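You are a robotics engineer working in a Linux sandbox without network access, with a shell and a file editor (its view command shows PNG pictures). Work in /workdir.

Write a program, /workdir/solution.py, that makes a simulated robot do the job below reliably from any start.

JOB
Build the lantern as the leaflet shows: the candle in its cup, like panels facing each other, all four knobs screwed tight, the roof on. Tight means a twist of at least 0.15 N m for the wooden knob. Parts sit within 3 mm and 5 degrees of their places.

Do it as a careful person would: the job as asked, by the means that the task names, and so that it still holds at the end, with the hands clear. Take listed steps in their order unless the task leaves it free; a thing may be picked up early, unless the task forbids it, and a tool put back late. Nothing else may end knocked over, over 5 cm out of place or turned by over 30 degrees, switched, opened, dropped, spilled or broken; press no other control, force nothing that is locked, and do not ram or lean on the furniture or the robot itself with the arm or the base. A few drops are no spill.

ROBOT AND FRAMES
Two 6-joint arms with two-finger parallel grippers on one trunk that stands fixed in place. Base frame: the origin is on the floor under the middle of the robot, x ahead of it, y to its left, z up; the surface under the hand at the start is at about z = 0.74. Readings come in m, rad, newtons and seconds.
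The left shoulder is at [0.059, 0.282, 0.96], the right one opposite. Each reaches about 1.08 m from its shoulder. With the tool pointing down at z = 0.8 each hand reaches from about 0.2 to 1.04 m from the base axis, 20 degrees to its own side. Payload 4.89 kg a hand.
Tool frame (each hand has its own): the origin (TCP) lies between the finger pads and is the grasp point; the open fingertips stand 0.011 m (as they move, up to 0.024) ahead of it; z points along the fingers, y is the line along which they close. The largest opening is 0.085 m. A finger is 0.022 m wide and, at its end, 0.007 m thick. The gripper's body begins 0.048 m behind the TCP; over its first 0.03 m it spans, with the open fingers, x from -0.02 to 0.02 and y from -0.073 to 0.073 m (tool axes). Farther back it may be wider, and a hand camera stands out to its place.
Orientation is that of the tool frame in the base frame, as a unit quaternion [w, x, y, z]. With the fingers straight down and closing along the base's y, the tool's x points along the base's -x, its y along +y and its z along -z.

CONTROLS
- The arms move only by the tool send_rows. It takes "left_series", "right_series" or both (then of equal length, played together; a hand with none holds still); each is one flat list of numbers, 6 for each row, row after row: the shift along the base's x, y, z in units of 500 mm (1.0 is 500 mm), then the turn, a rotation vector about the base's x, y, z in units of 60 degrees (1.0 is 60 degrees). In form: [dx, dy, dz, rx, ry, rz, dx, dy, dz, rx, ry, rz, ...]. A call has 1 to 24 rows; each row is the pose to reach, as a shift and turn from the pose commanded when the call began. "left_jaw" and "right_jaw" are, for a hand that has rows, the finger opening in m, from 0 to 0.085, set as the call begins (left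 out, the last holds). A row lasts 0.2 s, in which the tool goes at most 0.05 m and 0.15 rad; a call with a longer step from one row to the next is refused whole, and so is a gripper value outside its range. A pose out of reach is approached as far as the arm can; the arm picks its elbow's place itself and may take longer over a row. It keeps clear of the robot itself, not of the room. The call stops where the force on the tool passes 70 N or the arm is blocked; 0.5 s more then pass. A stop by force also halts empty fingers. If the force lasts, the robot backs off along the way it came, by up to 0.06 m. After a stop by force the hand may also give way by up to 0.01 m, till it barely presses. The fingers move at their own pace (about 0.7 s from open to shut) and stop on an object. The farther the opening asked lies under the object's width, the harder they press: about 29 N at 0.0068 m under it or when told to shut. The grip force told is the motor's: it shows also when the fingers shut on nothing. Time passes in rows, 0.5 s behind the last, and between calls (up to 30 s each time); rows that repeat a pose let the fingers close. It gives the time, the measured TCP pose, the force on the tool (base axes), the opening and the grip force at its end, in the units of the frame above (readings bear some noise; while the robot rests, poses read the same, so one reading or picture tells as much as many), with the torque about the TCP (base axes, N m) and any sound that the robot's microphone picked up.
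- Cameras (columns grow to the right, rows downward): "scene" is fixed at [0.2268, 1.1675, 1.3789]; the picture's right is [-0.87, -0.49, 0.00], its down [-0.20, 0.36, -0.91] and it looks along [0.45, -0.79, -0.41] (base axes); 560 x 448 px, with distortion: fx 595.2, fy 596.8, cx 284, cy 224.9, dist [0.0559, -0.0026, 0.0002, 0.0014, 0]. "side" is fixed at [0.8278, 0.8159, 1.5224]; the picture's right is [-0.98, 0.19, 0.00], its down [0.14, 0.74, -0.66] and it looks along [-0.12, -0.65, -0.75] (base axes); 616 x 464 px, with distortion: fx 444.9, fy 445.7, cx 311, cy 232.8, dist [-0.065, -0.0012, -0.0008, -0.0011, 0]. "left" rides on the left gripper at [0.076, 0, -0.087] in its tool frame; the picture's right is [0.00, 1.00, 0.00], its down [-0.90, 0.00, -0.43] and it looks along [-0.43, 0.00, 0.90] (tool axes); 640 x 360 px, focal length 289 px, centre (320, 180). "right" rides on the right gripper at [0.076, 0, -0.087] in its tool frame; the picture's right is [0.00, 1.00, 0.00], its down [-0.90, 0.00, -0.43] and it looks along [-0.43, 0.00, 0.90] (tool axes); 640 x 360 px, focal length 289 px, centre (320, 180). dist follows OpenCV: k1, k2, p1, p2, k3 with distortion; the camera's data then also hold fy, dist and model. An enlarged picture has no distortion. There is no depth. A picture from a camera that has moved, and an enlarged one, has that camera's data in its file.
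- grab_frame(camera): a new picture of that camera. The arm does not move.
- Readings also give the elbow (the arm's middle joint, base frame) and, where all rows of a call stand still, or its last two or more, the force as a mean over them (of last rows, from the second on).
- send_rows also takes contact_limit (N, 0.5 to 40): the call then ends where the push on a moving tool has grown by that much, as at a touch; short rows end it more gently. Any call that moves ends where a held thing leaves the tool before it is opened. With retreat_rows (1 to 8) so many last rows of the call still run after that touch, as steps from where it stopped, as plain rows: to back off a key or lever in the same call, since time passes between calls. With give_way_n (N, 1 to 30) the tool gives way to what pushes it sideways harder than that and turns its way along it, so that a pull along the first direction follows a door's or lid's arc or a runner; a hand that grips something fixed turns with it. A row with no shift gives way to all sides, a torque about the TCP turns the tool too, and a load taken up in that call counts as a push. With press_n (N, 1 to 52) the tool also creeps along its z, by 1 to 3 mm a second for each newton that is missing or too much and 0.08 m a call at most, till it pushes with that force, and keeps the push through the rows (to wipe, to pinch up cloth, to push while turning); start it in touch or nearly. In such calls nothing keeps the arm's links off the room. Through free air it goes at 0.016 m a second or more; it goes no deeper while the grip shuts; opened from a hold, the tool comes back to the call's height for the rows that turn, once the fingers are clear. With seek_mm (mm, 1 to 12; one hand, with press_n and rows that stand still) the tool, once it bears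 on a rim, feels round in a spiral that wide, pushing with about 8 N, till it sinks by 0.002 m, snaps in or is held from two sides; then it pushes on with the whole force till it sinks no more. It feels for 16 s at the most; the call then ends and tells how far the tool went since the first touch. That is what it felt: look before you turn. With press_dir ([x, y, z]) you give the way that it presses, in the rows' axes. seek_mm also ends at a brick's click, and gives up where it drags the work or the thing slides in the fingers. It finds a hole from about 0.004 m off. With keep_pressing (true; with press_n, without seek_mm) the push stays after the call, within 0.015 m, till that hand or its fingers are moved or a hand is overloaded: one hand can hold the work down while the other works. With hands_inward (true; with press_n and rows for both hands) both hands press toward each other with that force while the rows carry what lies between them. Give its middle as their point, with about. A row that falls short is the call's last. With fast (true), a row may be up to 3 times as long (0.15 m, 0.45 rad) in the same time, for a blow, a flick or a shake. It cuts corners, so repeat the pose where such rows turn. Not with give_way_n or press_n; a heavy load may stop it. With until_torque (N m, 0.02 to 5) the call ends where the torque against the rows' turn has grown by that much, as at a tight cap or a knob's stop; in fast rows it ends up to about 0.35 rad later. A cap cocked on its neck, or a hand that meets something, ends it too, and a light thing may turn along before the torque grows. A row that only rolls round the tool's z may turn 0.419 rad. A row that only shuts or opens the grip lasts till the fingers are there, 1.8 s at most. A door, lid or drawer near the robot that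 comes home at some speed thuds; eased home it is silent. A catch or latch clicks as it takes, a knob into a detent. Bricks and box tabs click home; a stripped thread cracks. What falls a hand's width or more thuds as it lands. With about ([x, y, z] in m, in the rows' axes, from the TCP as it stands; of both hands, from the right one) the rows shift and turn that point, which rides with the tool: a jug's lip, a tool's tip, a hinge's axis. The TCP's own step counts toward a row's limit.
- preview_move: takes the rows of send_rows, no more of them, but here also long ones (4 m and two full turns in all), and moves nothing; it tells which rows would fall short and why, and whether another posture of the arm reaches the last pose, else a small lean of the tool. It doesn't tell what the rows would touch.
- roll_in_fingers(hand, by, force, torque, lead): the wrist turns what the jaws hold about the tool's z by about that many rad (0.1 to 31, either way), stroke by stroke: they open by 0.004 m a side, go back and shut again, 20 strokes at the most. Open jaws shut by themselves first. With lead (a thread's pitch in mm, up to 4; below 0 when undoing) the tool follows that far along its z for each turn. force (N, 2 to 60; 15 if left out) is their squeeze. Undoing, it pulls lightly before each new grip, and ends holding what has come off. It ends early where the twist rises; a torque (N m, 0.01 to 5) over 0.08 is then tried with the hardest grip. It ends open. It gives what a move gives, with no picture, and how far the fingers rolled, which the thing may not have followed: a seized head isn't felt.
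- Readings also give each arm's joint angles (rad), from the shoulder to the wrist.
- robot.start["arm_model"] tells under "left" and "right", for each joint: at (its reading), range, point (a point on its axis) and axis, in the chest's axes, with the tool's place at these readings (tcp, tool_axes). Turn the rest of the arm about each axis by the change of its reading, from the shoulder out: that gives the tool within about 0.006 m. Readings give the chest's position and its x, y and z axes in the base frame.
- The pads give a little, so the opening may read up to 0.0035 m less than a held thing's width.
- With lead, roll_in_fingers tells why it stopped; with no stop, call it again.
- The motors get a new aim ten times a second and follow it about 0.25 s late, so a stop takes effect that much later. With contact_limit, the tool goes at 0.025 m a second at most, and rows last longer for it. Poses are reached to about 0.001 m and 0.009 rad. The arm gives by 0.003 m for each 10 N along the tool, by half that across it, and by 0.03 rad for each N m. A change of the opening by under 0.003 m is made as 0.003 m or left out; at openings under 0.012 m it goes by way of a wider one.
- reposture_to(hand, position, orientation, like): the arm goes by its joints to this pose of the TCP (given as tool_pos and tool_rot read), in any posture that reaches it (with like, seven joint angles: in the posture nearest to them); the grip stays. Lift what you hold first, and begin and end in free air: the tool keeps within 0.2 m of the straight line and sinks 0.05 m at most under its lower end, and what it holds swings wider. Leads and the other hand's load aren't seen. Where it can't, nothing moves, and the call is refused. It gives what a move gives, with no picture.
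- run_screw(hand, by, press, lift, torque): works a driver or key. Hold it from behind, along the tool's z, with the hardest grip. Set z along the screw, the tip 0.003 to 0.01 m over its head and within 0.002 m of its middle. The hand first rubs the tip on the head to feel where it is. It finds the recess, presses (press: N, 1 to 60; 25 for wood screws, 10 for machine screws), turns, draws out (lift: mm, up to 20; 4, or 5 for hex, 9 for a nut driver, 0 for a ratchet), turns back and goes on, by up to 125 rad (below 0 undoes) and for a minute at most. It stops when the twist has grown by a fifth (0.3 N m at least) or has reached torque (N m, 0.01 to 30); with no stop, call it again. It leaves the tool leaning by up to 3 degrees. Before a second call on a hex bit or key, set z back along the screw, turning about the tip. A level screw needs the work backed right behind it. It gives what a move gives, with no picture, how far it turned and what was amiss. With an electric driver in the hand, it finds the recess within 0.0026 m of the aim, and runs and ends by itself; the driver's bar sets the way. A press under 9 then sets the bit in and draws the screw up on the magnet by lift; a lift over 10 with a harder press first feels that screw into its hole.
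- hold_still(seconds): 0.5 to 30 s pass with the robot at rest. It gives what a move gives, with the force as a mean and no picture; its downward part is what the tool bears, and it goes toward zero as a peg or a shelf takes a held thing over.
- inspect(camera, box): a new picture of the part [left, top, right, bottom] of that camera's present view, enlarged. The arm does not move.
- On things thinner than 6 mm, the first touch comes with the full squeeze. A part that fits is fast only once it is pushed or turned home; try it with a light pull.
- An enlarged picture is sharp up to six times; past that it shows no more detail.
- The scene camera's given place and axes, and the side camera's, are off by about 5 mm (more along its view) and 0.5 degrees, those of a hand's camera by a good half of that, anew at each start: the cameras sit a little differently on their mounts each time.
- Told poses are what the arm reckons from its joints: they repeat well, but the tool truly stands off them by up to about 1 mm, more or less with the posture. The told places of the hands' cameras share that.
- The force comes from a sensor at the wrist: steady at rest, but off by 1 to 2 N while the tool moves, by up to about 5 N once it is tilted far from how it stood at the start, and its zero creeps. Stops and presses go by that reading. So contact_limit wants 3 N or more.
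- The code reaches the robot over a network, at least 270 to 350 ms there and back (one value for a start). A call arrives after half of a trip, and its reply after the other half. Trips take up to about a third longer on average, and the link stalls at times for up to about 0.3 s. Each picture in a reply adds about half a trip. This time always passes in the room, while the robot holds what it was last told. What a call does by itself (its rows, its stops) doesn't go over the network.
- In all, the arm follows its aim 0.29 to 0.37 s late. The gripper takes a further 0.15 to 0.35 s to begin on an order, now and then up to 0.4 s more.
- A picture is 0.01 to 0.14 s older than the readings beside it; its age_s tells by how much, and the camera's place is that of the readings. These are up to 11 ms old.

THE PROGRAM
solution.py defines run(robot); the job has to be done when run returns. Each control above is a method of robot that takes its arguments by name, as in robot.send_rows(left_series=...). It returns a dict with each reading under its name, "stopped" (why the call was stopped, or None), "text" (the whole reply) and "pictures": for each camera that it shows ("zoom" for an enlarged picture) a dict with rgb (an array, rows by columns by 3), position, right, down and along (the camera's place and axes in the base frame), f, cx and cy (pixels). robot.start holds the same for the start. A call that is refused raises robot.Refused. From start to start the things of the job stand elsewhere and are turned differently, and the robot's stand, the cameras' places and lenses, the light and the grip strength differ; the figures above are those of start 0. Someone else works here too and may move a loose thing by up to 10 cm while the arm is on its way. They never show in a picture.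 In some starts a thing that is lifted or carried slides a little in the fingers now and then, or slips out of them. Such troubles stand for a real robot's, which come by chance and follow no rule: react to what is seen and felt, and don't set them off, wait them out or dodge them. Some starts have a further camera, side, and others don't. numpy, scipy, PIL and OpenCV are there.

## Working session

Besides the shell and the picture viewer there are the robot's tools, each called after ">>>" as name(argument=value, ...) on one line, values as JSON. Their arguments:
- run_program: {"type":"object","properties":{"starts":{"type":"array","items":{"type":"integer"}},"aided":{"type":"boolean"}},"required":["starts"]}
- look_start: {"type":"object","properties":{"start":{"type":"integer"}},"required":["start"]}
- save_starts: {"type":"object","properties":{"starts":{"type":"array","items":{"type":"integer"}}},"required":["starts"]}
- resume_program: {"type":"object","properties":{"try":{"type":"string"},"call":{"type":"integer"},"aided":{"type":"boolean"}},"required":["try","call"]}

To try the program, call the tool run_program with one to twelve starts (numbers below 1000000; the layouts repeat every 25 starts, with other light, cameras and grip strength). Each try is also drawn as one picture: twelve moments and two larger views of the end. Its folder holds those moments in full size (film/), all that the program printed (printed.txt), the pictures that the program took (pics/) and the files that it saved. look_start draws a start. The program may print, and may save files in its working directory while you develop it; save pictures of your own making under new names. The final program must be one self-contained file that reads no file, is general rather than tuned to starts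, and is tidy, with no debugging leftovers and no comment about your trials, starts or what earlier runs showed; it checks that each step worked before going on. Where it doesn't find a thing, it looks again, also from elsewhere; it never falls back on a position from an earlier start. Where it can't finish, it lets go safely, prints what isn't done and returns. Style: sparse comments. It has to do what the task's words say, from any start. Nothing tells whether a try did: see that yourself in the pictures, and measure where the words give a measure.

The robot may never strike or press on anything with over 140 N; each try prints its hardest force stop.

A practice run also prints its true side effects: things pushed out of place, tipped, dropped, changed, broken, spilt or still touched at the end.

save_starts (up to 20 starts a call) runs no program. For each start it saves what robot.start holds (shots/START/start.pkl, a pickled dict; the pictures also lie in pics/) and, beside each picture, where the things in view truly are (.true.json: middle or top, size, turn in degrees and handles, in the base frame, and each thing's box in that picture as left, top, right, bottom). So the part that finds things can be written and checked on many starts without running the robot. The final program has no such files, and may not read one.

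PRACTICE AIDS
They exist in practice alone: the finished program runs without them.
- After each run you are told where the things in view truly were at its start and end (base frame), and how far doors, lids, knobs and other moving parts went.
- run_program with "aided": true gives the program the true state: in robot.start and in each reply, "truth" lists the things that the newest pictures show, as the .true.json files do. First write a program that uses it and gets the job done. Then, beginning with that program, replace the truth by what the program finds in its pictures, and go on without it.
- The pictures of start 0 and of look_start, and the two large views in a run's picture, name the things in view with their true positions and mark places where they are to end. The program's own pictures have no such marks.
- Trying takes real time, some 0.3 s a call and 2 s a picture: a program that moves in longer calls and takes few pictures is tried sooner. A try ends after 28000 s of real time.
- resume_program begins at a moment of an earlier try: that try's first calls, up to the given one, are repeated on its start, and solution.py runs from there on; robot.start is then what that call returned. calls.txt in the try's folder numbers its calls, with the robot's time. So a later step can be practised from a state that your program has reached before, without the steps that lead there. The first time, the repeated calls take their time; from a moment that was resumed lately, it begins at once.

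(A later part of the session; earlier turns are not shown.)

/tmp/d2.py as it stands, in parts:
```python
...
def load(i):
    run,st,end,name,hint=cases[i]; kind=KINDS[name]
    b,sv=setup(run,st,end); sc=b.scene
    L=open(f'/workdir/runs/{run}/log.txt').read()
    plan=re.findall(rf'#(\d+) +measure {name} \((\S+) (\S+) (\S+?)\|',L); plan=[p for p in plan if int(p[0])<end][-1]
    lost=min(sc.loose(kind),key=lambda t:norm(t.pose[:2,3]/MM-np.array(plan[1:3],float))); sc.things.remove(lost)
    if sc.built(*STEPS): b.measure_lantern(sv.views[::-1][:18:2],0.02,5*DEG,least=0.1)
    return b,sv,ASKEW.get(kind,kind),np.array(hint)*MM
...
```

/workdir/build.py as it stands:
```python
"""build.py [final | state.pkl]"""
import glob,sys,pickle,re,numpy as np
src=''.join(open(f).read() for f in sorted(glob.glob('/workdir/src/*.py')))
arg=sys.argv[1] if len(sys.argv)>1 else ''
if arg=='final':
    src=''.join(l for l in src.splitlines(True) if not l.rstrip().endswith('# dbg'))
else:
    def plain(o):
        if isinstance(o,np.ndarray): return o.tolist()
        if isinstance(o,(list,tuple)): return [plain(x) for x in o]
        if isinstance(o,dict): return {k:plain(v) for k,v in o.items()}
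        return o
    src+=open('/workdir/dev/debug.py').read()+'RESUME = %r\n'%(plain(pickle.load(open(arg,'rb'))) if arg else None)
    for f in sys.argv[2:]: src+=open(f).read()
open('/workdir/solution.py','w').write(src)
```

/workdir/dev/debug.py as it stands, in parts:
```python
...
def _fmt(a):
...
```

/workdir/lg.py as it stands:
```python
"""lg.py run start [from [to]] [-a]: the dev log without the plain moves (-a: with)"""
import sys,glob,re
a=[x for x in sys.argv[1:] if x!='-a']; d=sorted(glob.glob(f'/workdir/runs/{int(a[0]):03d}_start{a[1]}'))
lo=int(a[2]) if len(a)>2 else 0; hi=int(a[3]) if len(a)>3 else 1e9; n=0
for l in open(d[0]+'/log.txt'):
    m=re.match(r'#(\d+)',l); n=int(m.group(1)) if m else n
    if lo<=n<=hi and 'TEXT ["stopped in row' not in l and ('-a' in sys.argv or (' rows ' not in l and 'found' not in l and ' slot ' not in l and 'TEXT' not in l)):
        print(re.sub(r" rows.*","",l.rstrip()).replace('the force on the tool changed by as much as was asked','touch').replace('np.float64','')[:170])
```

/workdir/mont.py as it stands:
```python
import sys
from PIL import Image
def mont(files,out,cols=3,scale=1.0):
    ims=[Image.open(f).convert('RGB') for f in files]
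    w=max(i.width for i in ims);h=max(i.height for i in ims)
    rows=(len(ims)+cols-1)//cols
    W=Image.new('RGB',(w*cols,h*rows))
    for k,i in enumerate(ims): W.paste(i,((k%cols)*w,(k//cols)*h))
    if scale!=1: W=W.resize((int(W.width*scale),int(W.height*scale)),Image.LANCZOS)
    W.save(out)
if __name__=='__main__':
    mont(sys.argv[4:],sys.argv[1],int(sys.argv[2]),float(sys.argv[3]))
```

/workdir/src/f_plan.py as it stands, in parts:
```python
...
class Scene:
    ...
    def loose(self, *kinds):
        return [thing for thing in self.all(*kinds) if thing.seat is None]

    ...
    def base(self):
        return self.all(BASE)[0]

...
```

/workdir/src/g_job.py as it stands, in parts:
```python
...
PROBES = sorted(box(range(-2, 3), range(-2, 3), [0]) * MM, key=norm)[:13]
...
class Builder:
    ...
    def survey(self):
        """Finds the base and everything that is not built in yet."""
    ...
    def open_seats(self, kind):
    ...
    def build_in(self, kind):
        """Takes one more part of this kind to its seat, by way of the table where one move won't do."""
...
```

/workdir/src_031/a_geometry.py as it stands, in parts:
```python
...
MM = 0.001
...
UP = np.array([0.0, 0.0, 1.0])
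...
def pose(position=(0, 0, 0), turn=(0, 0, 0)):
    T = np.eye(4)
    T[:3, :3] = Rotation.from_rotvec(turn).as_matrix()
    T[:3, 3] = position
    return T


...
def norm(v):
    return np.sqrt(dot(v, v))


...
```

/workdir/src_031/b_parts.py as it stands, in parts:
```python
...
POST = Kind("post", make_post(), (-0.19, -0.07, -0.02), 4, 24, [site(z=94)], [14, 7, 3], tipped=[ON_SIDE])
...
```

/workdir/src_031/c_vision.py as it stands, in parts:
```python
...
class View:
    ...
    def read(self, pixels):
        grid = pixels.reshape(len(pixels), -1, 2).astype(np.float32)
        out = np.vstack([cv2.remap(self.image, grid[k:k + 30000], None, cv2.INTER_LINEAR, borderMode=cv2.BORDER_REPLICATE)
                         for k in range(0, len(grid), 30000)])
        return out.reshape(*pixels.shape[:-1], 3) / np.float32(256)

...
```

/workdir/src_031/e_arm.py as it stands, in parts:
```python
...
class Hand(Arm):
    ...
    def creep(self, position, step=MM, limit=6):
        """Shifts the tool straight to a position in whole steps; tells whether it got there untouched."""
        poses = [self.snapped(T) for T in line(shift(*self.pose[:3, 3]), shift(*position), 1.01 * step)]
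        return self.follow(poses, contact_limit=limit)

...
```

```bash
cd /workdir; python3 lg.py 034 92 264 280 -a | cut -c1-220; python3 mont.py m1.png 2 1.3 runs/034_start92/d0269_measure.jpg runs/034_start92/d0271_measure.jpg runs/034_start92/d0274_measure.jpg runs/034_start92/d0755_measure.jpg
```

```text
#265 R (778.8 -419.3 1049.9|-135.1 t34.8) w85.3 F[0.4, 0.1, -0.2] T[-0.02, 0.03, -0.03]
#266   lantern (710.4 9.8 741.1|21.3 t0.1) <-0.44 0.05 -0.33|0.07 -0.04 -0.01> q 0.56 n 9952
#266   slot crossed panel (759.8 213.9 746.0|89.4 t0.1) 0.19 0.0
#266   slot crossed panel (803.9 214.5 746.5|89.9 t0.1) 0.64 0.47
#266   slot arched panel (846.1 214.7 746.3|90.1 t0.1) 0.6 0.71
#266   slot crossed panel (888.2 214.5 746.9|90.1 t0.1) 0.59 0.62
#266   found arched panel (846.1 214.7 746.3|90.1 t0.1) standing 0.63
#266   slot crossed panel (759.8 213.9 746.0|89.4 t0.1) 0.19 0.0
#266   slot crossed panel (803.9 214.5 746.5|89.9 t0.1) 0.64 0.47
#266   slot arched panel (846.1 214.7 746.3|90.1 t0.1) 0.6 0.71
#266   slot crossed panel (888.2 214.5 746.9|90.1 t0.1) 0.59 0.62
#266   found crossed panel (888.2 214.5 746.9|90.1 t0.1) standing 0.58
#266   found crossed panel (803.9 214.5 746.5|89.9 t0.1) standing 0.55
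#266   found top frame (924.0 -235.0 741.2|10.7 t0.1) standing 0.63
#266   found roof (1007.2 -391.6 739.7|-0.8 t0.0) standing 0.5
#266   found knob (761.2 -517.8 741.1|27.1 t0.0) standing 0.51
#266   found knob (712.4 -198.5 740.6|21.7 t0.0) standing 0.47
#266   found knob (653.6 -221.2 740.9|-2.1 t0.0) standing 0.45
#266   check arched panel <2.62 -1.17 14.32|-0.20 0.14 0.77> q 0.23 0.23 n 305
#266   check arched panel <1.66 0.79 13.80|-0.06 0.06 0.49> q 0.26 0.26 n 241
#266   check arched panel <0.79 1.82 14.13|0.09 0.23 0.13> q 0.26 0.26 n 267
#266   check arched panel <-1.54 -1.98 16.06|-0.05 -0.64 -0.52> q 0.28 0.28 n 318
#266   found arched panel (662.6 116.9 739.8|3.4 t0.0) toppled 0.14
#266   found arched panel (714.5 159.9 786.3|106.2 t90.0) toppled 0.13
#266   found arched panel (692.6 57.9 805.0|-166.5 t113.6) perched 0.32
#266   found knob (739.4 187.8 774.7|-104.5 t91.9) perched 0.29
#266 ===== arched panel cpu 379 rss 314
#266 plan arched panel left (653.0 87.5 828.2|146.7 t112.8) -> (794.9 435.3 771.1|-120.0 t52.5) 4.48
#267 R (449.6 -420.0 1099.7|-179.9 t0.5) w85.3 F[0.0, 0.0, 0.1] T[-0.01, 0.01, 0.0]
#268 L (675.1 92.0 872.7|147.1 t112.8) w32.1 F[-0.9, -2.1, 3.8] T[0.66, -0.1, -0.07]
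#269   flipped 0.29 0.49
#269   measure arched panel (649.6 145.5 760.4|13.1 t65.3) <-42.98 87.52 -44.59|51.26 96.87 142.33> q 0.49 n 90
#269 plan arched panel left (625.0 102.8 779.6|98.8 t28.3) -> (774.6 401.5 772.7|-165.0 t52.5) 2.84
#270 L (657.3 111.3 846.9|98.8 t28.6) w23.9 F[1.2, -0.9, -0.5] T[0.14, 0.23, -0.09]
#271   flipped 0.59 0.35
#271   measure arched panel (650.9 144.7 763.3|13.2 t66.4) <1.29 -0.77 2.87|0.86 0.93 -0.46> q 0.59 n 103
#271 plan arched panel left (624.9 102.5 780.0|-78.3 t27.7) -> (710.6 450.4 770.7|-135.0 t120.0) 3.04
#272 L (658.1 111.0 967.3|-130.0 t28.0) w32.1 F[0.9, -1.1, -0.8] T[0.17, 0.2, -0.12]
#273 L (659.0 110.1 846.6|-78.6 t27.8) w32.1 F[0.9, -1.0, -0.1] T[0.16, 0.16, -0.1]
#274   flipped 0.52 0.39
#274   measure arched panel (650.7 143.9 763.2|13.6 t66.6) <-0.21 -0.77 -0.05|0.29 -0.25 0.28> q 0.52 n 155
#275 L (646.7 106.8 822.8|-78.5 t27.6) w32.1 F[1.4, -0.7, 0.9] T[0.18, 0.12, -0.12] STOP[stopped in row 4 (left hand): touch; the commanded pose now lies on the row's lin
#275 SETBACK the fingers met something on their way to the arched panel
#276 L (646.8 106.9 822.8|-78.5 t27.7) w42.0 F[0.7, -1.2, -0.1] T[0.18, 0.12, -0.13]
#277 L (646.6 107.2 935.2|-78.5 t27.6) w42.0 F[0.7, -1.1, -0.3] T[0.2, 0.13, -0.14]
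#278 L (620.3 400.0 1049.9|-179.8 t0.4) w84.8 F[0.2, -0.4, -0.1] T[0.06, -0.02, 0.0]
#280 L (799.7 500.3 1050.5|110.0 t0.1) w84.8 F[-0.2, 0.0, 0.1] T[0.0, -0.01, -0.02]
```

View /workdir/m1.png

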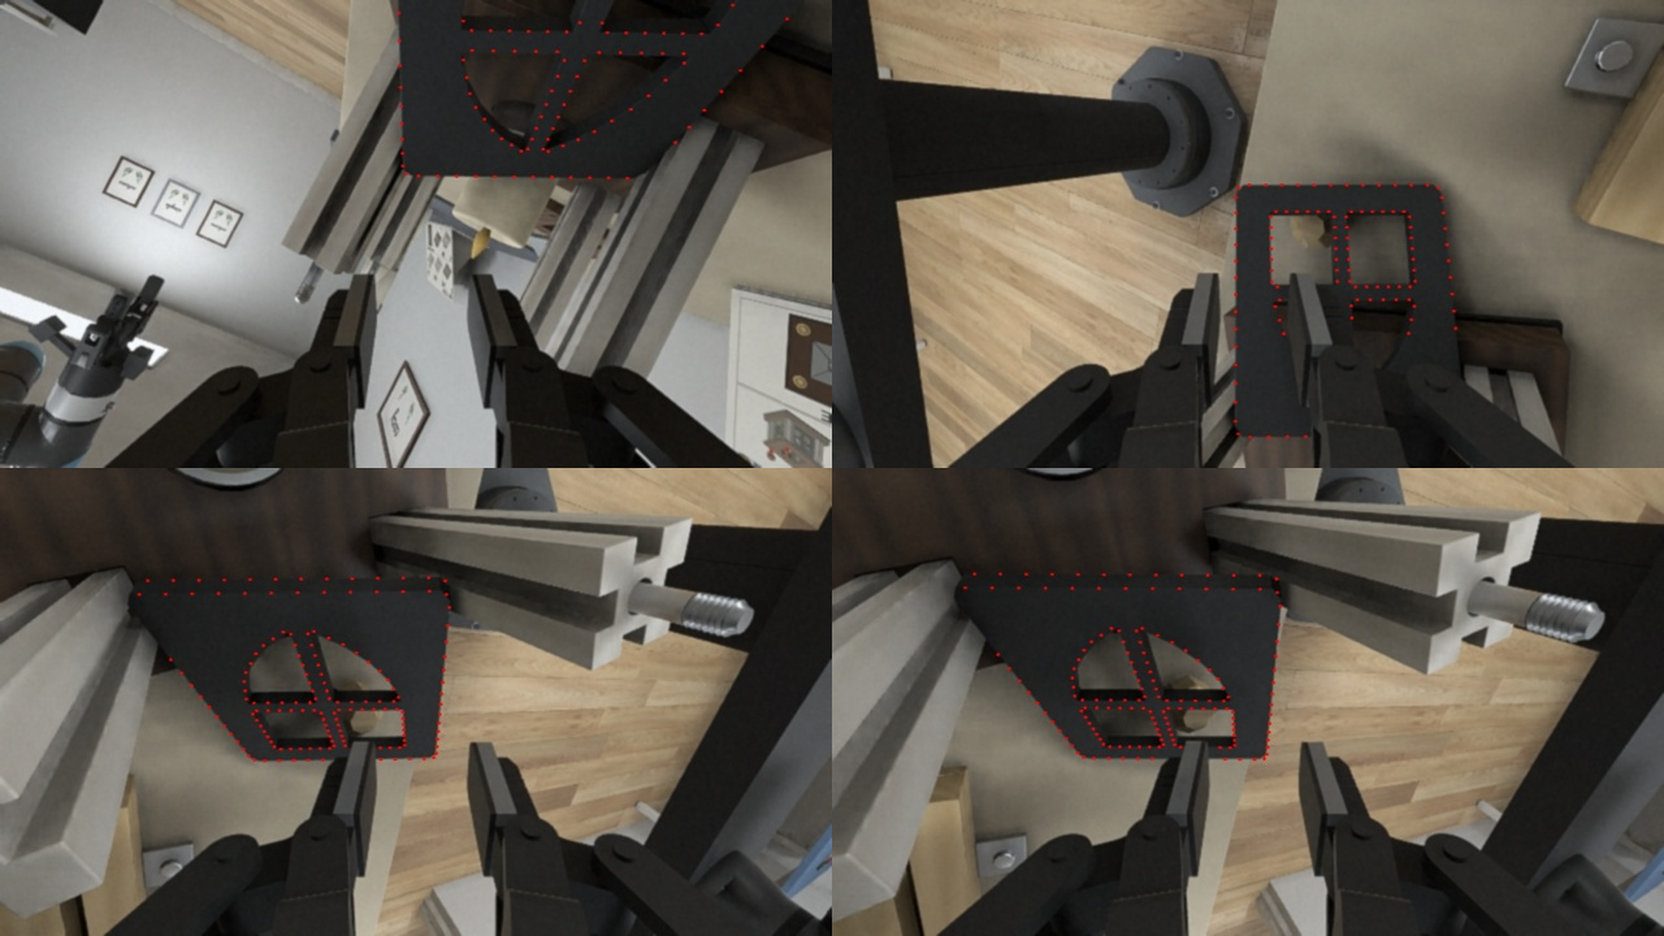

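```bash
cd /workdir; python3 lg.py 034 92 513 517 -a | cut -c1-260; cat > /tmp/t1.py <<'EOF'
exec(open('/workdir/dev/common.py').read())
import pickle,glob
f=sorted(glob.glob('/workdir/runs/034_start92/state*.pkl')); print(f)
st=pickle.load(open('/workdir/runs/034_start92/state0266.pkl','rb'))
for n,T,s in st['things']: print(n,(T[:3,3]*1000).round(1))
EOF
python3 /tmp/t1.py; cat dev/common.py; ls runs/034_start92/pics | sed -n 1,5p; ls runs/034_start92/pics | wc -l
```

```text
#513   flipped 0.3 0.47
#513   measure arched panel (650.3 146.4 760.7|13.0 t65.6) <-41.97 88.26 -43.42|51.27 95.01 143.60> q 0.47 n 92
#513 plan arched panel left (625.2 103.6 779.2|98.4 t28.0) -> (774.6 401.5 772.7|-165.0 t52.5) 2.85
#514 L (658.2 112.2 845.6|98.5 t28.2) w23.9 F[0.8, -1.1, -0.5] T[0.14, 0.15, -0.11]
#515   flipped 0.56 0.4
#515   measure arched panel (651.2 145.5 762.5|13.0 t66.2) <0.84 -0.83 1.80|0.35 0.56 -0.19> q 0.56 n 105
#516 L (646.2 108.5 822.7|98.5 t27.9) w23.9 F[1.2, -0.5, 0.2] T[0.16, 0.15, -0.09] STOP[stopped in row 4 (left hand): touch; the commanded pose now lies on the row's line
#516 SETBACK the fingers met something on their way to the arched panel
#517 L (646.3 108.6 822.8|98.5 t28.0) w34.0 F[1.3, -0.8, -0.5] T[0.15, 0.19, -0.09]
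['/workdir/runs/034_start92/state0063.pkl', '/workdir/runs/034_start92/state0082.pkl', '/workdir/runs/034_start92/state0100.pkl', '/workdir/runs/034_start92/state0121.pkl', '/workdir/runs/034_start92/state0142.pkl', '/workdir/runs/034_start92/state0164.pkl', '/workdir/runs/034_start92/state0183.pkl', '/workdir/runs/034_start92/state0266.pkl', '/workdir/runs/034_start92/state0390.pkl', '/workdir/runs/034_start92/state0510.pkl', '/workdir/runs/034_start92/state0631.pkl', '/workdir/runs/034_start92/state0751.pkl']
leaflet [1088.3  112.7  744.9]
rack [824.8 214.5 740.6]
base [710.4   9.8 741.1]
cup [710.4   9.8 763.1]
post [741.1  79.9 763.2]
post [640.3  40.6 763. ]
post [780.5 -20.9 763.2]
post [679.6 -60.2 763.1]
candle [710.4   9.8 767.1]
arched panel [846.1 214.7 746.3]
crossed panel [888.2 214.5 746.9]
crossed panel [803.9 214.5 746.5]
top frame [ 924.  -235.   741.2]
roof [1007.2 -391.6  739.7]
knob [ 761.2 -517.8  741.1]
knob [ 712.4 -198.5  740.6]
knob [ 653.6 -221.2  740.9]
arched panel [692.6  57.9 805. ]
knob [739.4 187.8 774.7]
import glob,json,pickle,time,sys
def dbg(*a): pass
dbg_draw=dbg_save=dbg
for _f in sorted(glob.glob('/workdir/src/*.py')): exec(compile(open(_f).read(),_f,'exec'))
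np.set_printoptions(precision=2,suppress=True,linewidth=170)
def loadpic(f):
    c=json.load(open(f.replace('.png','.json'))); c['rgb']=cv2.imread(f)[:,:,::-1].copy(); return c
def at(x,y,yaw,z=0.74): return pose((x,y,z),(0,0,yaw*DEG))
def draw(v,items,im=None):
    im=(v.image // 256).astype(np.uint8) if im is None else im
    for sh,T in items:
        P,_=visible_outline(v,sh,T,[])
        for p in v.project(apply(T,P)): cv2.circle(im,tuple(np.round(p*16).astype(int)),10,(255,0,0),-1,cv2.LINE_AA,4)
    return im
def sheet(ims,out,cols=3,scale=1):
    ims=[cv2.resize(i,(640,360)) if i.shape[:2]!=(360,640) else i for i in ims]
    while len(ims)%cols: ims.append(ims[0]*0)
    W=np.vstack([np.hstack(ims[i:i+cols]) for i in range(0,len(ims),cols)])[:,:,::-1]
    cv2.imwrite(out,cv2.resize(W,None,fx=scale,fy=scale,interpolation=cv2.INTER_AREA))
def callpics(run):
    """call number -> picture file"""
    calls=[l.split() for l in open(f'/workdir/runs/{run}/calls.txt') if l[0].isdigit()]
    ns=[int(c[0]) for c in calls if c[-1] in('grab_frame','inspect')]
    fs=sorted((f for f in glob.glob(f'/workdir/runs/{run}/pics/*.png') if not f.split('/')[-1].startswith('000')),key=lambda f:int(f.split('/')[-1].split('_')[0]))
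    assert len(ns)==len(fs),(len(ns),len(fs))
    return dict(zip(ns,fs))
def mounts(run): return dict(zip(HANDS,pickle.load(open(sorted(glob.glob(f'/workdir/runs/{run}/state*'))[0],'rb'))['mounts']))
000_left.json
000_left.png
000_right.json
000_right.png
000_scene.json
642
```

```bash
cd /workdir; grep -n "#275" runs/034_start92/log.txt | cut -c1-420; cat > solution.py <<'EOF'
def run(robot):
    print(robot.start["text"][:900])
    robot.grab_frame(camera="left")
    robot.grab_frame(camera="scene")
    robot.inspect(camera="scene", box=[200,150,400,310])
    try:
        robot.grab_frame(camera="side")
    except Exception as e: print(e)
EOF
```

```text
388:#275 TEXT ["stopped in row 4 (left hand): the force on the tool changed by as much as was asked; the commanded pose now lies on the row's line, as far along as the tool got"]
389:#275 L (646.7 106.8 822.8|-78.5 t27.6) w32.1 F[1.4, -0.7, 0.9] T[0.18, 0.12, -0.12] STOP[stopped in row 4 (left hand): the force on the tool changed by as much as was asked; the commanded pose now lies on the row's line, as far along as the tool got] rows 8 {'contact_limit': 6} (624.8 101.6 779.6|-78.0 t27.4)
390:#275 SETBACK the fingers met something on their way to the arched panel
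```

>>> resume_program(try="runs/034_start92", call=275)

```text
start 92: the program ran to its end; ended at 696 s after 4 calls; force stops 0; side effects: ln panel0 is still touched; picture: runs/035_start92/film.png
truly, at the start (base frame, m): lantern base middle [0.858, 0.046, 0.815], turned 111.0 degrees; candle cup middle [0.759, -0.127, 0.749], turned -85.0 degrees; flameless candle middle [0.763, -0.347, 0.778], turned 105.0 degrees; corner post middle [0.688, 0.272, 0.795], turned -73.0 degrees; corner post middle [0.722, 0.369, 0.795], turned -57.0 degrees; corner post middle [0.895, 0.364, 0.795], turned -80.0 degrees; corner post middle [0.955, 0.317, 0.795], turned -67.0 degrees; arched panel middle [0.762, 0.215, 0.799], turned -90.0 degrees; crossed panel middle [0.804, 0.215, 0.799], turned -90.0 degrees; arched panel middle [0.846, 0.215, 0.799], turned -90.0 degrees; crossed panel middle [0.888, 0.215, 0.799], turned -90.0 degrees; top frame middle [0.924, -0.234, 0.746], turned -79.0 degrees; lantern roof middle [1.006, -0.391, 0.771], turned 179.0 degrees; wooden knob middle [0.645, 0.123, 0.753], turned -180.0 degrees; wooden knob middle [0.653, -0.22, 0.753], turned -24.0 degrees; wooden knob middle [0.712, -0.198, 0.753], turned -44.0 degrees
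truly, at the end (base frame, m): lantern base middle [0.711, 0.011, 0.815], turned 111.0 degrees; candle cup middle [0.711, 0.01, 0.771], turned -93.0 degrees; flameless candle middle [0.712, 0.009, 0.804], turned 127.0 degrees; corner post middle [0.742, 0.081, 0.817], turned -69.0 degrees; corner post middle [0.68, -0.059, 0.817], turned -158.0 degrees; corner post middle [0.64, 0.041, 0.817], turned -66.0 degrees; corner post middle [0.781, -0.02, 0.817], turned -69.0 degrees; arched panel middle [0.671, 0.102, 0.783], turned 14.0 degrees; crossed panel middle [0.804, 0.215, 0.799], turned -90.0 degrees; arched panel middle [0.846, 0.215, 0.799], turned -90.0 degrees; crossed panel middle [0.888, 0.215, 0.799], turned -90.0 degrees; top frame middle [0.924, -0.234, 0.746], turned -79.0 degrees; lantern roof middle [1.006, -0.391, 0.771], turned 179.0 degrees; wooden knob middle [0.645, 0.123, 0.753], turned -180.0 degrees; wooden knob middle [0.653, -0.22, 0.753], turned -24.0 degrees; wooden knob middle [0.712, -0.198, 0.753], turned -44.0 degrees
clock: 693.8
left_tool_pos: [0.6466, 0.1068, 0.823]
left_tool_rot: [0.17, 0.756, -0.61, -0.168]
left_force: [1.4, -0.7, 0.9]
left_ft_torque: [0.18, 0.12, -0.12]
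left_grip_width: 0.0321
left_grasp_force: 0.0
left_joint angles: [0.23, 0.806, 0.0, 1.22, 1.567, 1.415, 1.977]
left_elbow: [0.3569, 0.3431, 1.2541]
right_tool_pos: [0.4496, -0.4198, 1.0998]
right_tool_rot: [0.003, -0.001, 1.0, 0.003]
right_force: [0.1, -0.3, -0.4]
right_ft_torque: [0.03, 0.0, -0.01]
right_grip_width: 0.0853
right_grasp_force: 0.0
right_joint angles: [-0.354, -0.302, 0.0, 1.934, 1.635, 1.564, -0.358]
right_elbow: [-0.0562, -0.3699, 1.366]
left joints allow a turn about the tool's z of: [4.887, -1.047]
chest position: [-0.0001, 0.0002, 0.9601]
chest axes: [[1.0, 0.0, 0.0], [0.0, 1.0, 0.0], [0.0, 0.0, 1.0]]
stopped in row 4 (left hand): the force on the tool changed by as much as was asked; the commanded pose now li
```

```bash
cd /workdir; ls runs/035_start92/pics/*.png; python3 mont.py m1.png 2 1.3 $(ls runs/035_start92/pics/*.png | tail -4)
```

```text
runs/035_start92/pics/321_left.png
runs/035_start92/pics/322_scene.png
runs/035_start92/pics/323_zoom.png
runs/035_start92/pics/324_side.png
```

View /workdir/m1.png

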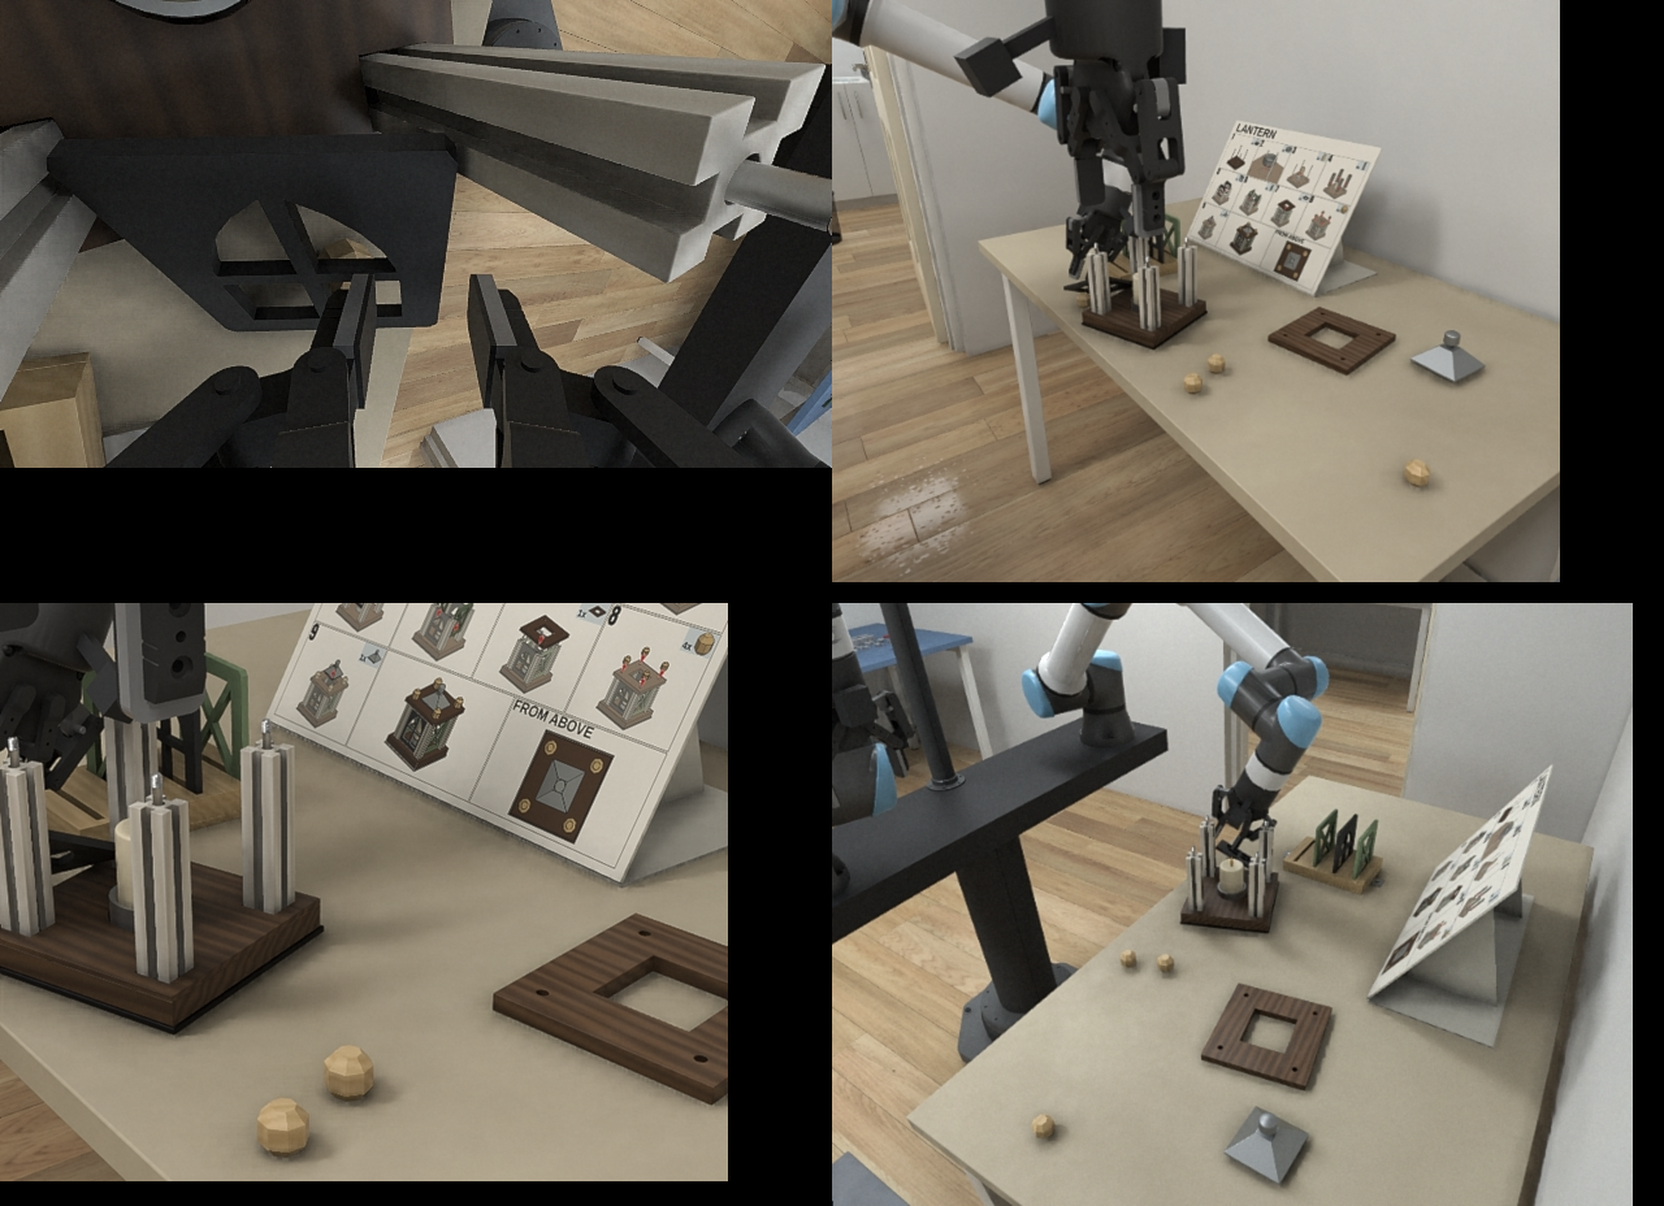

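```bash
cd /workdir; python3 lg.py 034 87 267 321 -a | grep -v TEXT | cut -c1-170 | grep -v " rows " | head -70
```

```text
#267   lantern (720.8 -3.1 740.3|85.6 t0.1) <0.05 -0.09 0.34|-0.03 0.02 -0.02> q 0.56 n 645
#267   check candle <1.01 1.16 2.03|-0.07 0.04 0.00> q 0.56 0.52 n 68
#267 ===== post cpu 75 rss 340
#267 plan post left (765.6 274.4 844.1|162.9 t0.1) -> (779.1 46.7 866.3|175.6 t0.1) 0.01
#268 R (449.3 -419.8 1099.7|-179.8 t0.3) w50.8 F[-0.7, -0.2, 0.2] T[0.04, -0.1, 0.0]
#269 L (765.5 274.0 900.4|162.8 t0.2) w40.5 F[-0.8, -0.6, -0.3] T[0.1, -0.12, 0.0]
#270   measure post (765.5 274.6 740.0|72.6 t0.1) <-0.02 0.32 -0.06|-0.01 0.01 -0.29> q 0.86 n 367
#271 L (765.1 274.6 844.3|162.9 t0.2) w40.5 F[-0.8, -0.7, -0.4] T[0.11, -0.12, 0.01]
#272 L (765.1 274.6 844.5|162.4 t0.2) w23.9 F[-0.8, -0.8, -0.1] T[0.13, -0.13, 0.0]
#272   width 0.0239
#273 L (765.2 274.5 868.9|162.4 t0.2) w23.9 F[-0.6, -0.2, -0.5] T[0.03, -0.1, 0.0]
#274 L (740.2 172.2 1020.8|169.4 t0.3) w23.9 F[-1.0, 0.4, -1.0] T[-0.05, -0.16, 0.0]
#275 L (777.7 46.2 1020.9|175.4 t0.1) w23.9 F[-0.9, -0.5, -0.7] T[0.09, -0.14, 0.0]
#276 L (777.8 46.3 1020.9|175.4 t0.1) w23.9 F[-0.9, -0.3, -0.6] T[0.06, -0.13, -0.01]
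#278   grip post <0.24 0.61 -0.28|-0.40 0.18 -0.35> q 0.77 0.77 n 314
#278   lantern (720.9 -2.2 740.9|85.7 t0.0) <0.06 0.87 0.59|-0.03 -0.08 0.15> q 0.61 n 564
#278   near <-0.40 -0.58 -0.33|0.05 0.03 0.13> q 0.61 n 158
#279 L (777.8 46.6 1020.4|175.9 t0.9) w23.9 F[-0.7, -0.8, -0.5] T[0.13, -0.11, 0.02]
#280 L (777.7 46.3 1020.5|175.3 t0.7) w23.9 F[-1.0, -0.5, -0.5] T[0.07, -0.14, 0.01]
#281 L (777.6 47.8 997.3|175.3 t0.7) w23.9 F[-1.1, -0.9, -0.6] T[0.16, -0.17, 0.02]
#281   over <0.34 0.56 130.52|0.02 -0.38 -0.22>
#282 L (777.5 46.7 983.8|175.3 t0.7) w23.9 F[-1.2, -0.3, -0.5] T[0.03, -0.19, 0.02]
#282   probe [0. 0. 0.] below rim 11.0 ok
#283 L (777.8 47.3 873.1|175.3 t0.8) w23.9 F[-0.8, -1.0, -0.6] T[0.16, -0.12, 0.01]
#283   over <0.75 0.05 6.32|0.01 -0.49 -0.22>
#284 L (778.0 47.2 870.1|175.3 t0.8) w23.9 F[-0.5, -0.1, 0.3] T[0.05, -0.13, -0.01] STOP[stopped in row 9 (left hand): touch; the commanded pose now lies on the row's lin
#284   probe [0. 0. 0.] below rim 0.7 no
#285 L (777.7 47.0 873.5|175.3 t0.8) w23.9 F[2.9, -1.2, -1.6] T[0.09, -0.09, 0.0]
#286 L (777.7 47.1 873.8|175.3 t0.8) w23.9 F[3.1, -1.7, -2.4] T[0.08, -0.11, 0.0]
#286   over <0.64 -0.36 7.03|-0.10 -0.49 -0.22>
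#287 L (777.6 46.5 869.9|175.3 t0.3) w23.9 F[-0.4, -0.7, 0.3] T[0.16, -0.17, 0.01] STOP[stopped in row 10 (left hand): touch; the commanded pose now lies on the row's lin
#287   probe [-1.  0.  0.] below rim 0.9 no
#288 L (777.8 46.5 873.4|175.3 t0.3) w23.9 F[0.0, -0.8, -0.8] T[0.13, -0.01, 0.01]
#289 L (777.4 46.2 874.1|175.3 t0.3) w23.9 F[1.3, 0.8, -1.9] T[0.13, -0.06, 0.0]
#289   over <-0.47 -0.60 7.32|0.26 -0.04 -0.23>
#290 L (777.6 46.1 870.1|175.3 t0.4) w23.9 F[-0.1, 0.7, -0.3] T[0.16, -0.14, 0.03] STOP[stopped in row 9 (left hand): touch; the commanded pose now lies on the row's line
#290   probe [ 0. -1.  0.] below rim 0.7 no
#291 L (777.5 46.1 872.9|175.4 t0.3) w23.9 F[1.7, 2.2, -2.1] T[0.08, -0.1, 0.0]
#292 L (777.7 47.2 874.7|175.3 t0.4) w23.9 F[2.3, -2.1, -1.3] T[0.15, -0.03, 0.0]
#292   over <0.04 0.40 7.92|0.25 -0.16 -0.23>
#293 L (777.8 47.4 870.1|175.3 t0.4) w23.9 F[-0.4, -0.8, 0.8] T[0.14, -0.15, 0.0] STOP[stopped in row 10 (left hand): touch; the commanded pose now lies on the row's line
#293   probe [0. 1. 0.] below rim 0.7 no
#294 L (777.8 47.4 873.5|175.3 t0.4) w23.9 F[-0.3, -0.5, -0.1] T[0.07, -0.04, 0.0]
#295 L (777.6 47.3 873.9|175.3 t0.4) w23.9 F[3.9, -0.7, -1.5] T[-0.02, -0.03, -0.01]
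#295   over <-0.06 0.50 7.12|0.25 -0.16 -0.23>
#296 L (777.6 46.7 870.1|175.3 t0.5) w23.9 F[3.1, -2.2, -0.3] T[0.12, -0.08, 0.01] STOP[stopped in row 10 (left hand): touch; the commanded pose now lies on the row's lin
#296   probe [1. 0. 0.] below rim 0.7 no
#297 L (776.5 47.5 872.8|175.4 t0.4) w23.9 F[3.6, -0.7, -2.2] T[0.15, -0.14, 0.01]
#298 L (777.4 46.6 874.3|175.4 t0.2) w23.9 F[-1.2, 4.5, -1.3] T[0.1, -0.09, 0.01]
#298   over <-0.46 0.01 7.52|0.37 -0.04 -0.11>
#299 L (778.2 46.5 869.9|175.4 t0.3) w23.9 F[-1.9, 3.1, 1.0] T[0.16, -0.11, 0.04] STOP[stopped in row 9 (left hand): touch; the commanded pose now lies on the row's line,
#299   probe [-1. -1.  0.] below rim 0.9 no
#300 L (778.4 44.9 872.6|175.4 t0.4) w23.9 F[1.1, 4.0, -2.4] T[0.03, -0.08, 0.01]
#301 L (778.7 45.4 875.4|175.3 t0.4) w23.9 F[3.1, -1.4, -2.0] T[0.07, -0.11, -0.01]
#301   over <1.04 -1.40 8.62|0.25 -0.16 -0.23>
#302 L (778.5 46.5 870.1|175.3 t0.4) w23.9 F[-0.2, -0.9, 0.8] T[0.09, -0.17, 0.0] STOP[stopped in row 10 (left hand): touch; the commanded pose now lies on the row's line
#302   probe [-1.  1.  0.] below rim 0.7 no
#303 L (778.6 46.6 873.7|175.3 t0.4) w23.9 F[-0.9, -0.6, -0.8] T[0.11, -0.16, 0.01]
#304 L (777.3 46.8 874.6|175.4 t0.5) w23.9 F[4.7, 0.1, -1.2] T[0.09, -0.07, 0.0]
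#304   over <-0.15 -0.01 7.82|0.25 -0.27 -0.11>
#305 L (777.4 46.2 870.0|175.4 t0.6) w23.9 F[3.8, -0.5, -0.5] T[0.12, -0.03, 0.03] STOP[stopped in row 10 (left hand): touch; the commanded pose now lies on the row's lin
#305   probe [ 1. -1.  0.] below rim 0.8 no
#306 L (776.6 46.8 872.5|175.4 t0.6) w23.9 F[3.6, 2.9, -2.6] T[0.12, -0.12, 0.02]
#307 L (776.4 46.7 873.8|175.4 t0.6) w23.9 F[3.4, 3.0, -3.0] T[0.17, -0.17, 0.01]
#307   over <-0.82 0.50 7.03|0.59 -0.40 -0.11>
#308 L (776.5 47.3 873.1|175.4 t0.6) w23.9 F[0.9, 1.7, 0.6] T[0.09, -0.09, 0.02] STOP[stopped in row 5 (left hand): touch; the commanded pose now lies on the row's line, 
#308   probe [1. 1. 0.] below rim -2.3 no
#309 L (776.1 46.5 874.2|175.4 t0.6) w23.9 F[4.4, 3.3, -3.0] T[0.12, -0.03, 0.01]
#310 L (777.7 46.1 877.7|175.4 t0.5) w23.9 F[0.0, 3.3, -2.2] T[0.06, -0.03, 0.01]
#310   over <0.27 -0.09 10.93|0.59 -0.28 -0.11>
```

```bash
cd /workdir; python3 lg.py 034 87 310 322 -a | grep -v TEXT | cut -c1-170 | head -30; for r in 016 024 029 030 031 034; do for d in runs/${r}_start*; do python3 - $d <<'EOF'
import sys,re
d=sys.argv[1]; cur=None; seq=[]; out=[]
for l in open(d+'/log.txt'):
    w=l.split()
    if len(w)<2: continue
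    if w[1]=='=====':
        if cur=='post' and len(seq)>2: out.append(seq)
        cur=w[2]; seq=[]
    elif w[1]=='probe': seq.append(float(w[-2]))
if out: print(d,[s[:14]+['..',s[-1]] if len(s)>14 else s for s in out])
EOF
done; done
```

```text
#310 L (777.7 46.1 877.7|175.4 t0.5) w23.9 F[0.0, 3.3, -2.2] T[0.06, -0.03, 0.01]
#310   over <0.27 -0.09 10.93|0.59 -0.28 -0.11>
#311 L (778.8 46.0 872.4|175.4 t0.4) w23.9 F[-2.2, 4.1, 0.4] T[0.05, -0.03, 0.02] STOP[stopped in row 9 (left hand): touch; the commanded pose now lies on the row's line,
#311   probe [-2.  0.  0.] below rim -1.6 no
#312 L (778.9 45.9 874.1|175.4 t0.4) w23.9 F[-0.8, 3.2, -2.6] T[0.09, -0.04, 0.01]
#313 L (778.9 44.4 876.1|175.4 t0.5) w23.9 F[1.8, 4.3, -1.4] T[0.04, -0.05, 0.0]
#313   over <1.47 -1.79 9.33|0.59 -0.28 -0.11>
#314 L (778.6 44.4 874.0|175.4 t0.5) w23.9 F[1.2, 2.7, 0.3] T[0.06, -0.07, 0.0] STOP[stopped in row 7 (left hand): touch; the commanded pose now lies on the row's line, a
#314   probe [ 0. -2.  0.] below rim -3.2 no
#315 L (778.0 43.8 875.4|175.4 t0.6) w23.9 F[3.9, 3.7, -3.8] T[0.08, -0.23, 0.0]
#316 L (777.9 45.2 877.4|175.4 t0.5) w23.9 F[2.6, 1.2, -2.6] T[0.04, -0.15, -0.01]
#316   over <0.47 -1.20 10.62|0.48 -0.28 -0.11>
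#317 L (778.0 45.3 870.1|175.4 t0.5) w23.9 F[-0.9, -0.3, 0.8] T[0.09, -0.18, 0.01] STOP[stopped in row 14 (left hand): touch; the commanded pose now lies on the row's lin
#317   probe [-1.  0.  0.] below rim 0.7 no
#318 L (776.9 45.8 870.1|175.4 t0.5) w33.1 F[-0.5, -1.0, -0.5] T[0.16, -0.08, -0.01]
#319 L (776.8 45.8 919.8|175.4 t0.5) w33.1 F[-0.3, -0.4, -0.4] T[0.08, -0.05, -0.01]
#321   lantern (720.8 -3.9 739.6|85.5 t0.1) <-0.04 -1.75 -1.27|0.16 0.03 -0.28> q 0.66 n 759
#321   check post <-0.65 0.02 0.54|-0.02 0.07 -0.04> q 0.76 0.72 n 326
#321 ===== post cpu 78 rss 340
#321 plan post left (858.8 362.3 843.9|-176.9 t0.1) -> (671.2 54.0 865.9|175.5 t0.1) 0.02
#322 L (859.0 362.3 900.6|-177.3 t0.6) w40.5 F[-0.8, -0.8, 0.0] T[0.13, -0.12, 0.01]
runs/024_start37 [[-0.1, 10.8, 4.2]]
runs/024_start50 [[-1.0, 11.8, 3.2]]
runs/029_start73 [[-1.0, 10.5, 3.3]]
runs/030_start82 [[11.3, 0.9, 3.4]]
runs/030_start83 [[11.1, -0.4, -0.4, 3.8]]
runs/030_start84 [[11.6, 0.9, 0.9, -1.9, 1.2, 1.4, -1.7, -1.3, 1.4, 1.5, -1.6, 0.7, -1.6, -2.8, '..', 3.5]]
runs/031_start88 [[-0.4, -0.5, 10.8, -0.3, -0.3, -0.2, -0.3, -0.1, -0.2, -0.3, 0.2, -0.4, -0.4, -1.8, '..', 3.5]]
runs/031_start89 [[11.0, 0.1, -0.7, -0.5, -0.5, -0.5, -0.5, -0.2, -0.5, -0.3, 3.2]]
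runs/031_start91 [[10.8, -0.3, -0.2, -0.2, -0.0, 3.8], [0.8, 0.5, 0.6, 10.5, 0.8, -1.7, 0.9, 0.7, 0.9, -1.0, 1.0, 0.8, 0.2, 0.9, '..', -5.0], [10.5, 0.7, 0.5, 0.6, 0.5, 0.5, 0.6, 0.6, 0.6, 0.7, -0.7, 0.8, 0.6, -3.2, '..', 4.6]]
runs/031_start94 [[10.5, -0.5, 3.7]]
runs/034_start87 [[11.0, 0.7, 0.9, 0.7, 0.7, 0.7, 0.9, 0.7, 0.8, -2.3, -1.6, -3.2, 0.7]]
```

```bash
cd /workdir; cat > exp/flip3.py <<'EOF'
def _pass(self, hand, target, rim):
    if rim > 0.01: return _keep(self, hand, target, rim)
    def height(): return (hand.pose @ hand.grip)[2, 3] - target[2, 3]
    def over(probe, level): return (target[:3, 3] + level * UP + hand.pose[:3, :3] @ probe * [1, 1, 0] - hand.pose[:3, :3] @ hand.grip[:3, 3])
    res = []
    for probe in list(PROBES[:5]) + [PROBES[0]]:
        hand.creep(hand.pose[:3, 3] + (rim + 4 * MM - height()) * UP, 2 * MM, 15)
        hand.creep(over(probe, rim + 4 * MM), 6 * MM, 9)
        hand.creep(over(probe, rim - 11 * MM), limit=6)
        res.append(float(round((rim - height()) / MM, 1)))
    print('GRID', _fmt(target), res)
    hand.held.either_way = True
    return False
_keep = Builder.pass_rim; Builder.pass_rim = _pass
def _build(b):
    b.survey()
    t = sorted(b.scene.loose(POST), key=lambda t: min(norm(t.pose[:2, 3] - h.shoulder[:2]) for h in b.hands))[0]
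    keep = b.scene.loose
    b.scene.loose = lambda *k: [t] if k == (POST,) else keep(*k)
    seats = b.open_seats(POST)
    seats = [S for S in seats if norm((b.scene.base.pose @ S)[:2, 3] - [0.729, -0.026]) < 0.02]
    b.open_seats = lambda kind: seats
    for k in range(4):
        while t.fallen: b.build_in(POST)
        b.build_in(POST)
Builder.build = _build
EOF
python3 build.py runs/032_start88/state0304.pkl exp/flip3.py
```

```text
(no output)
```

>>> resume_program(try="runs/032_start88", call=304)

```text
start 88: the program ran to its end; ended at 1552 s after 301 calls; force stops 0; side effects: none; picture: runs/036_start88/film.png
truly, at the start (base frame, m): lantern base middle [0.688, 0.037, 0.815], turned 168.0 degrees; candle cup middle [0.688, -0.236, 0.749], turned 74.0 degrees; flameless candle middle [0.743, -0.145, 0.778], turned -115.0 degrees; corner post middle [0.701, 0.312, 0.795], turned -112.0 degrees; corner post middle [0.775, 0.315, 0.795], turned -55.0 degrees; corner post middle [0.89, 0.355, 0.795], turned -115.0 degrees; corner post middle [0.996, 0.333, 0.795], turned -83.0 degrees; arched panel middle [0.762, 0.215, 0.799], turned -90.0 degrees; crossed panel middle [0.804, 0.215, 0.799], turned -90.0 degrees; arched panel middle [0.846, 0.215, 0.799], turned -90.0 degrees; crossed panel middle [0.888, 0.215, 0.799], turned -90.0 degrees; top frame middle [0.894, 0.022, 0.746], turned 21.0 degrees; lantern roof middle [0.661, -0.38, 0.771], turned 7.0 degrees; wooden knob middle [0.961, -0.369, 0.753], turned -29.0 degrees; wooden knob middle [0.912, -0.21, 0.753], turned -69.0 degrees; wooden knob middle [0.756, -0.361, 0.753], turned 13.0 degrees
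truly, at the end (base frame, m): lantern base middle [0.688, 0.037, 0.815], turned 168.0 degrees; candle cup middle [0.688, 0.038, 0.771], turned 62.0 degrees; flameless candle middle [0.687, 0.039, 0.804], turned -81.0 degrees; corner post middle [0.752, 0.08, 0.817], turned -102.0 degrees; corner post middle [0.646, 0.101, 0.817], turned -12.0 degrees; corner post middle [0.839, 0.479, 0.752], turned -180.0 degrees; corner post middle [0.996, 0.333, 0.795], turned -83.0 degrees; arched panel middle [0.762, 0.215, 0.799], turned -90.0 degrees; crossed panel middle [0.804, 0.215, 0.799], turned -90.0 degrees; arched panel middle [0.846, 0.215, 0.799], turned -90.0 degrees; crossed panel middle [0.888, 0.215, 0.799], turned -90.0 degrees; top frame middle [0.894, 0.022, 0.746], turned 21.0 degrees; lantern roof middle [0.661, -0.38, 0.771], turned 7.0 degrees; wooden knob middle [0.961, -0.369, 0.753], turned -29.0 degrees; wooden knob middle [0.912, -0.21, 0.753], turned -69.0 degrees; wooden knob middle [0.756, -0.361, 0.753], turned 13.0 degrees
GRID (730.3 -26.3 763.2|-101.6 t0.1) [-0.2, -0.3, -0.1, 0.0, 0.0, 3.9]
GRID (730.2 -26.1 762.9|-101.7 t0.1) [3.4, 3.3, 3.6, 3.4, 3.5, 3.5]
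GRID (730.1 -26.2 763.4|78.4 t0.0) [3.9, -2.1, 0.1, -0.2, 0.1, 0.1]
GRID (729.8 -25.9 763.0|-101.6 t0.0) [3.5, 3.8, 3.6, 3.6, 1.8, 3.5]
Not done - post: not built in (2); arched panel: not built in (2); crossed panel: not built in (2); top frame: not built in (1); knob: not built in (4); roof: not built in (1)
```

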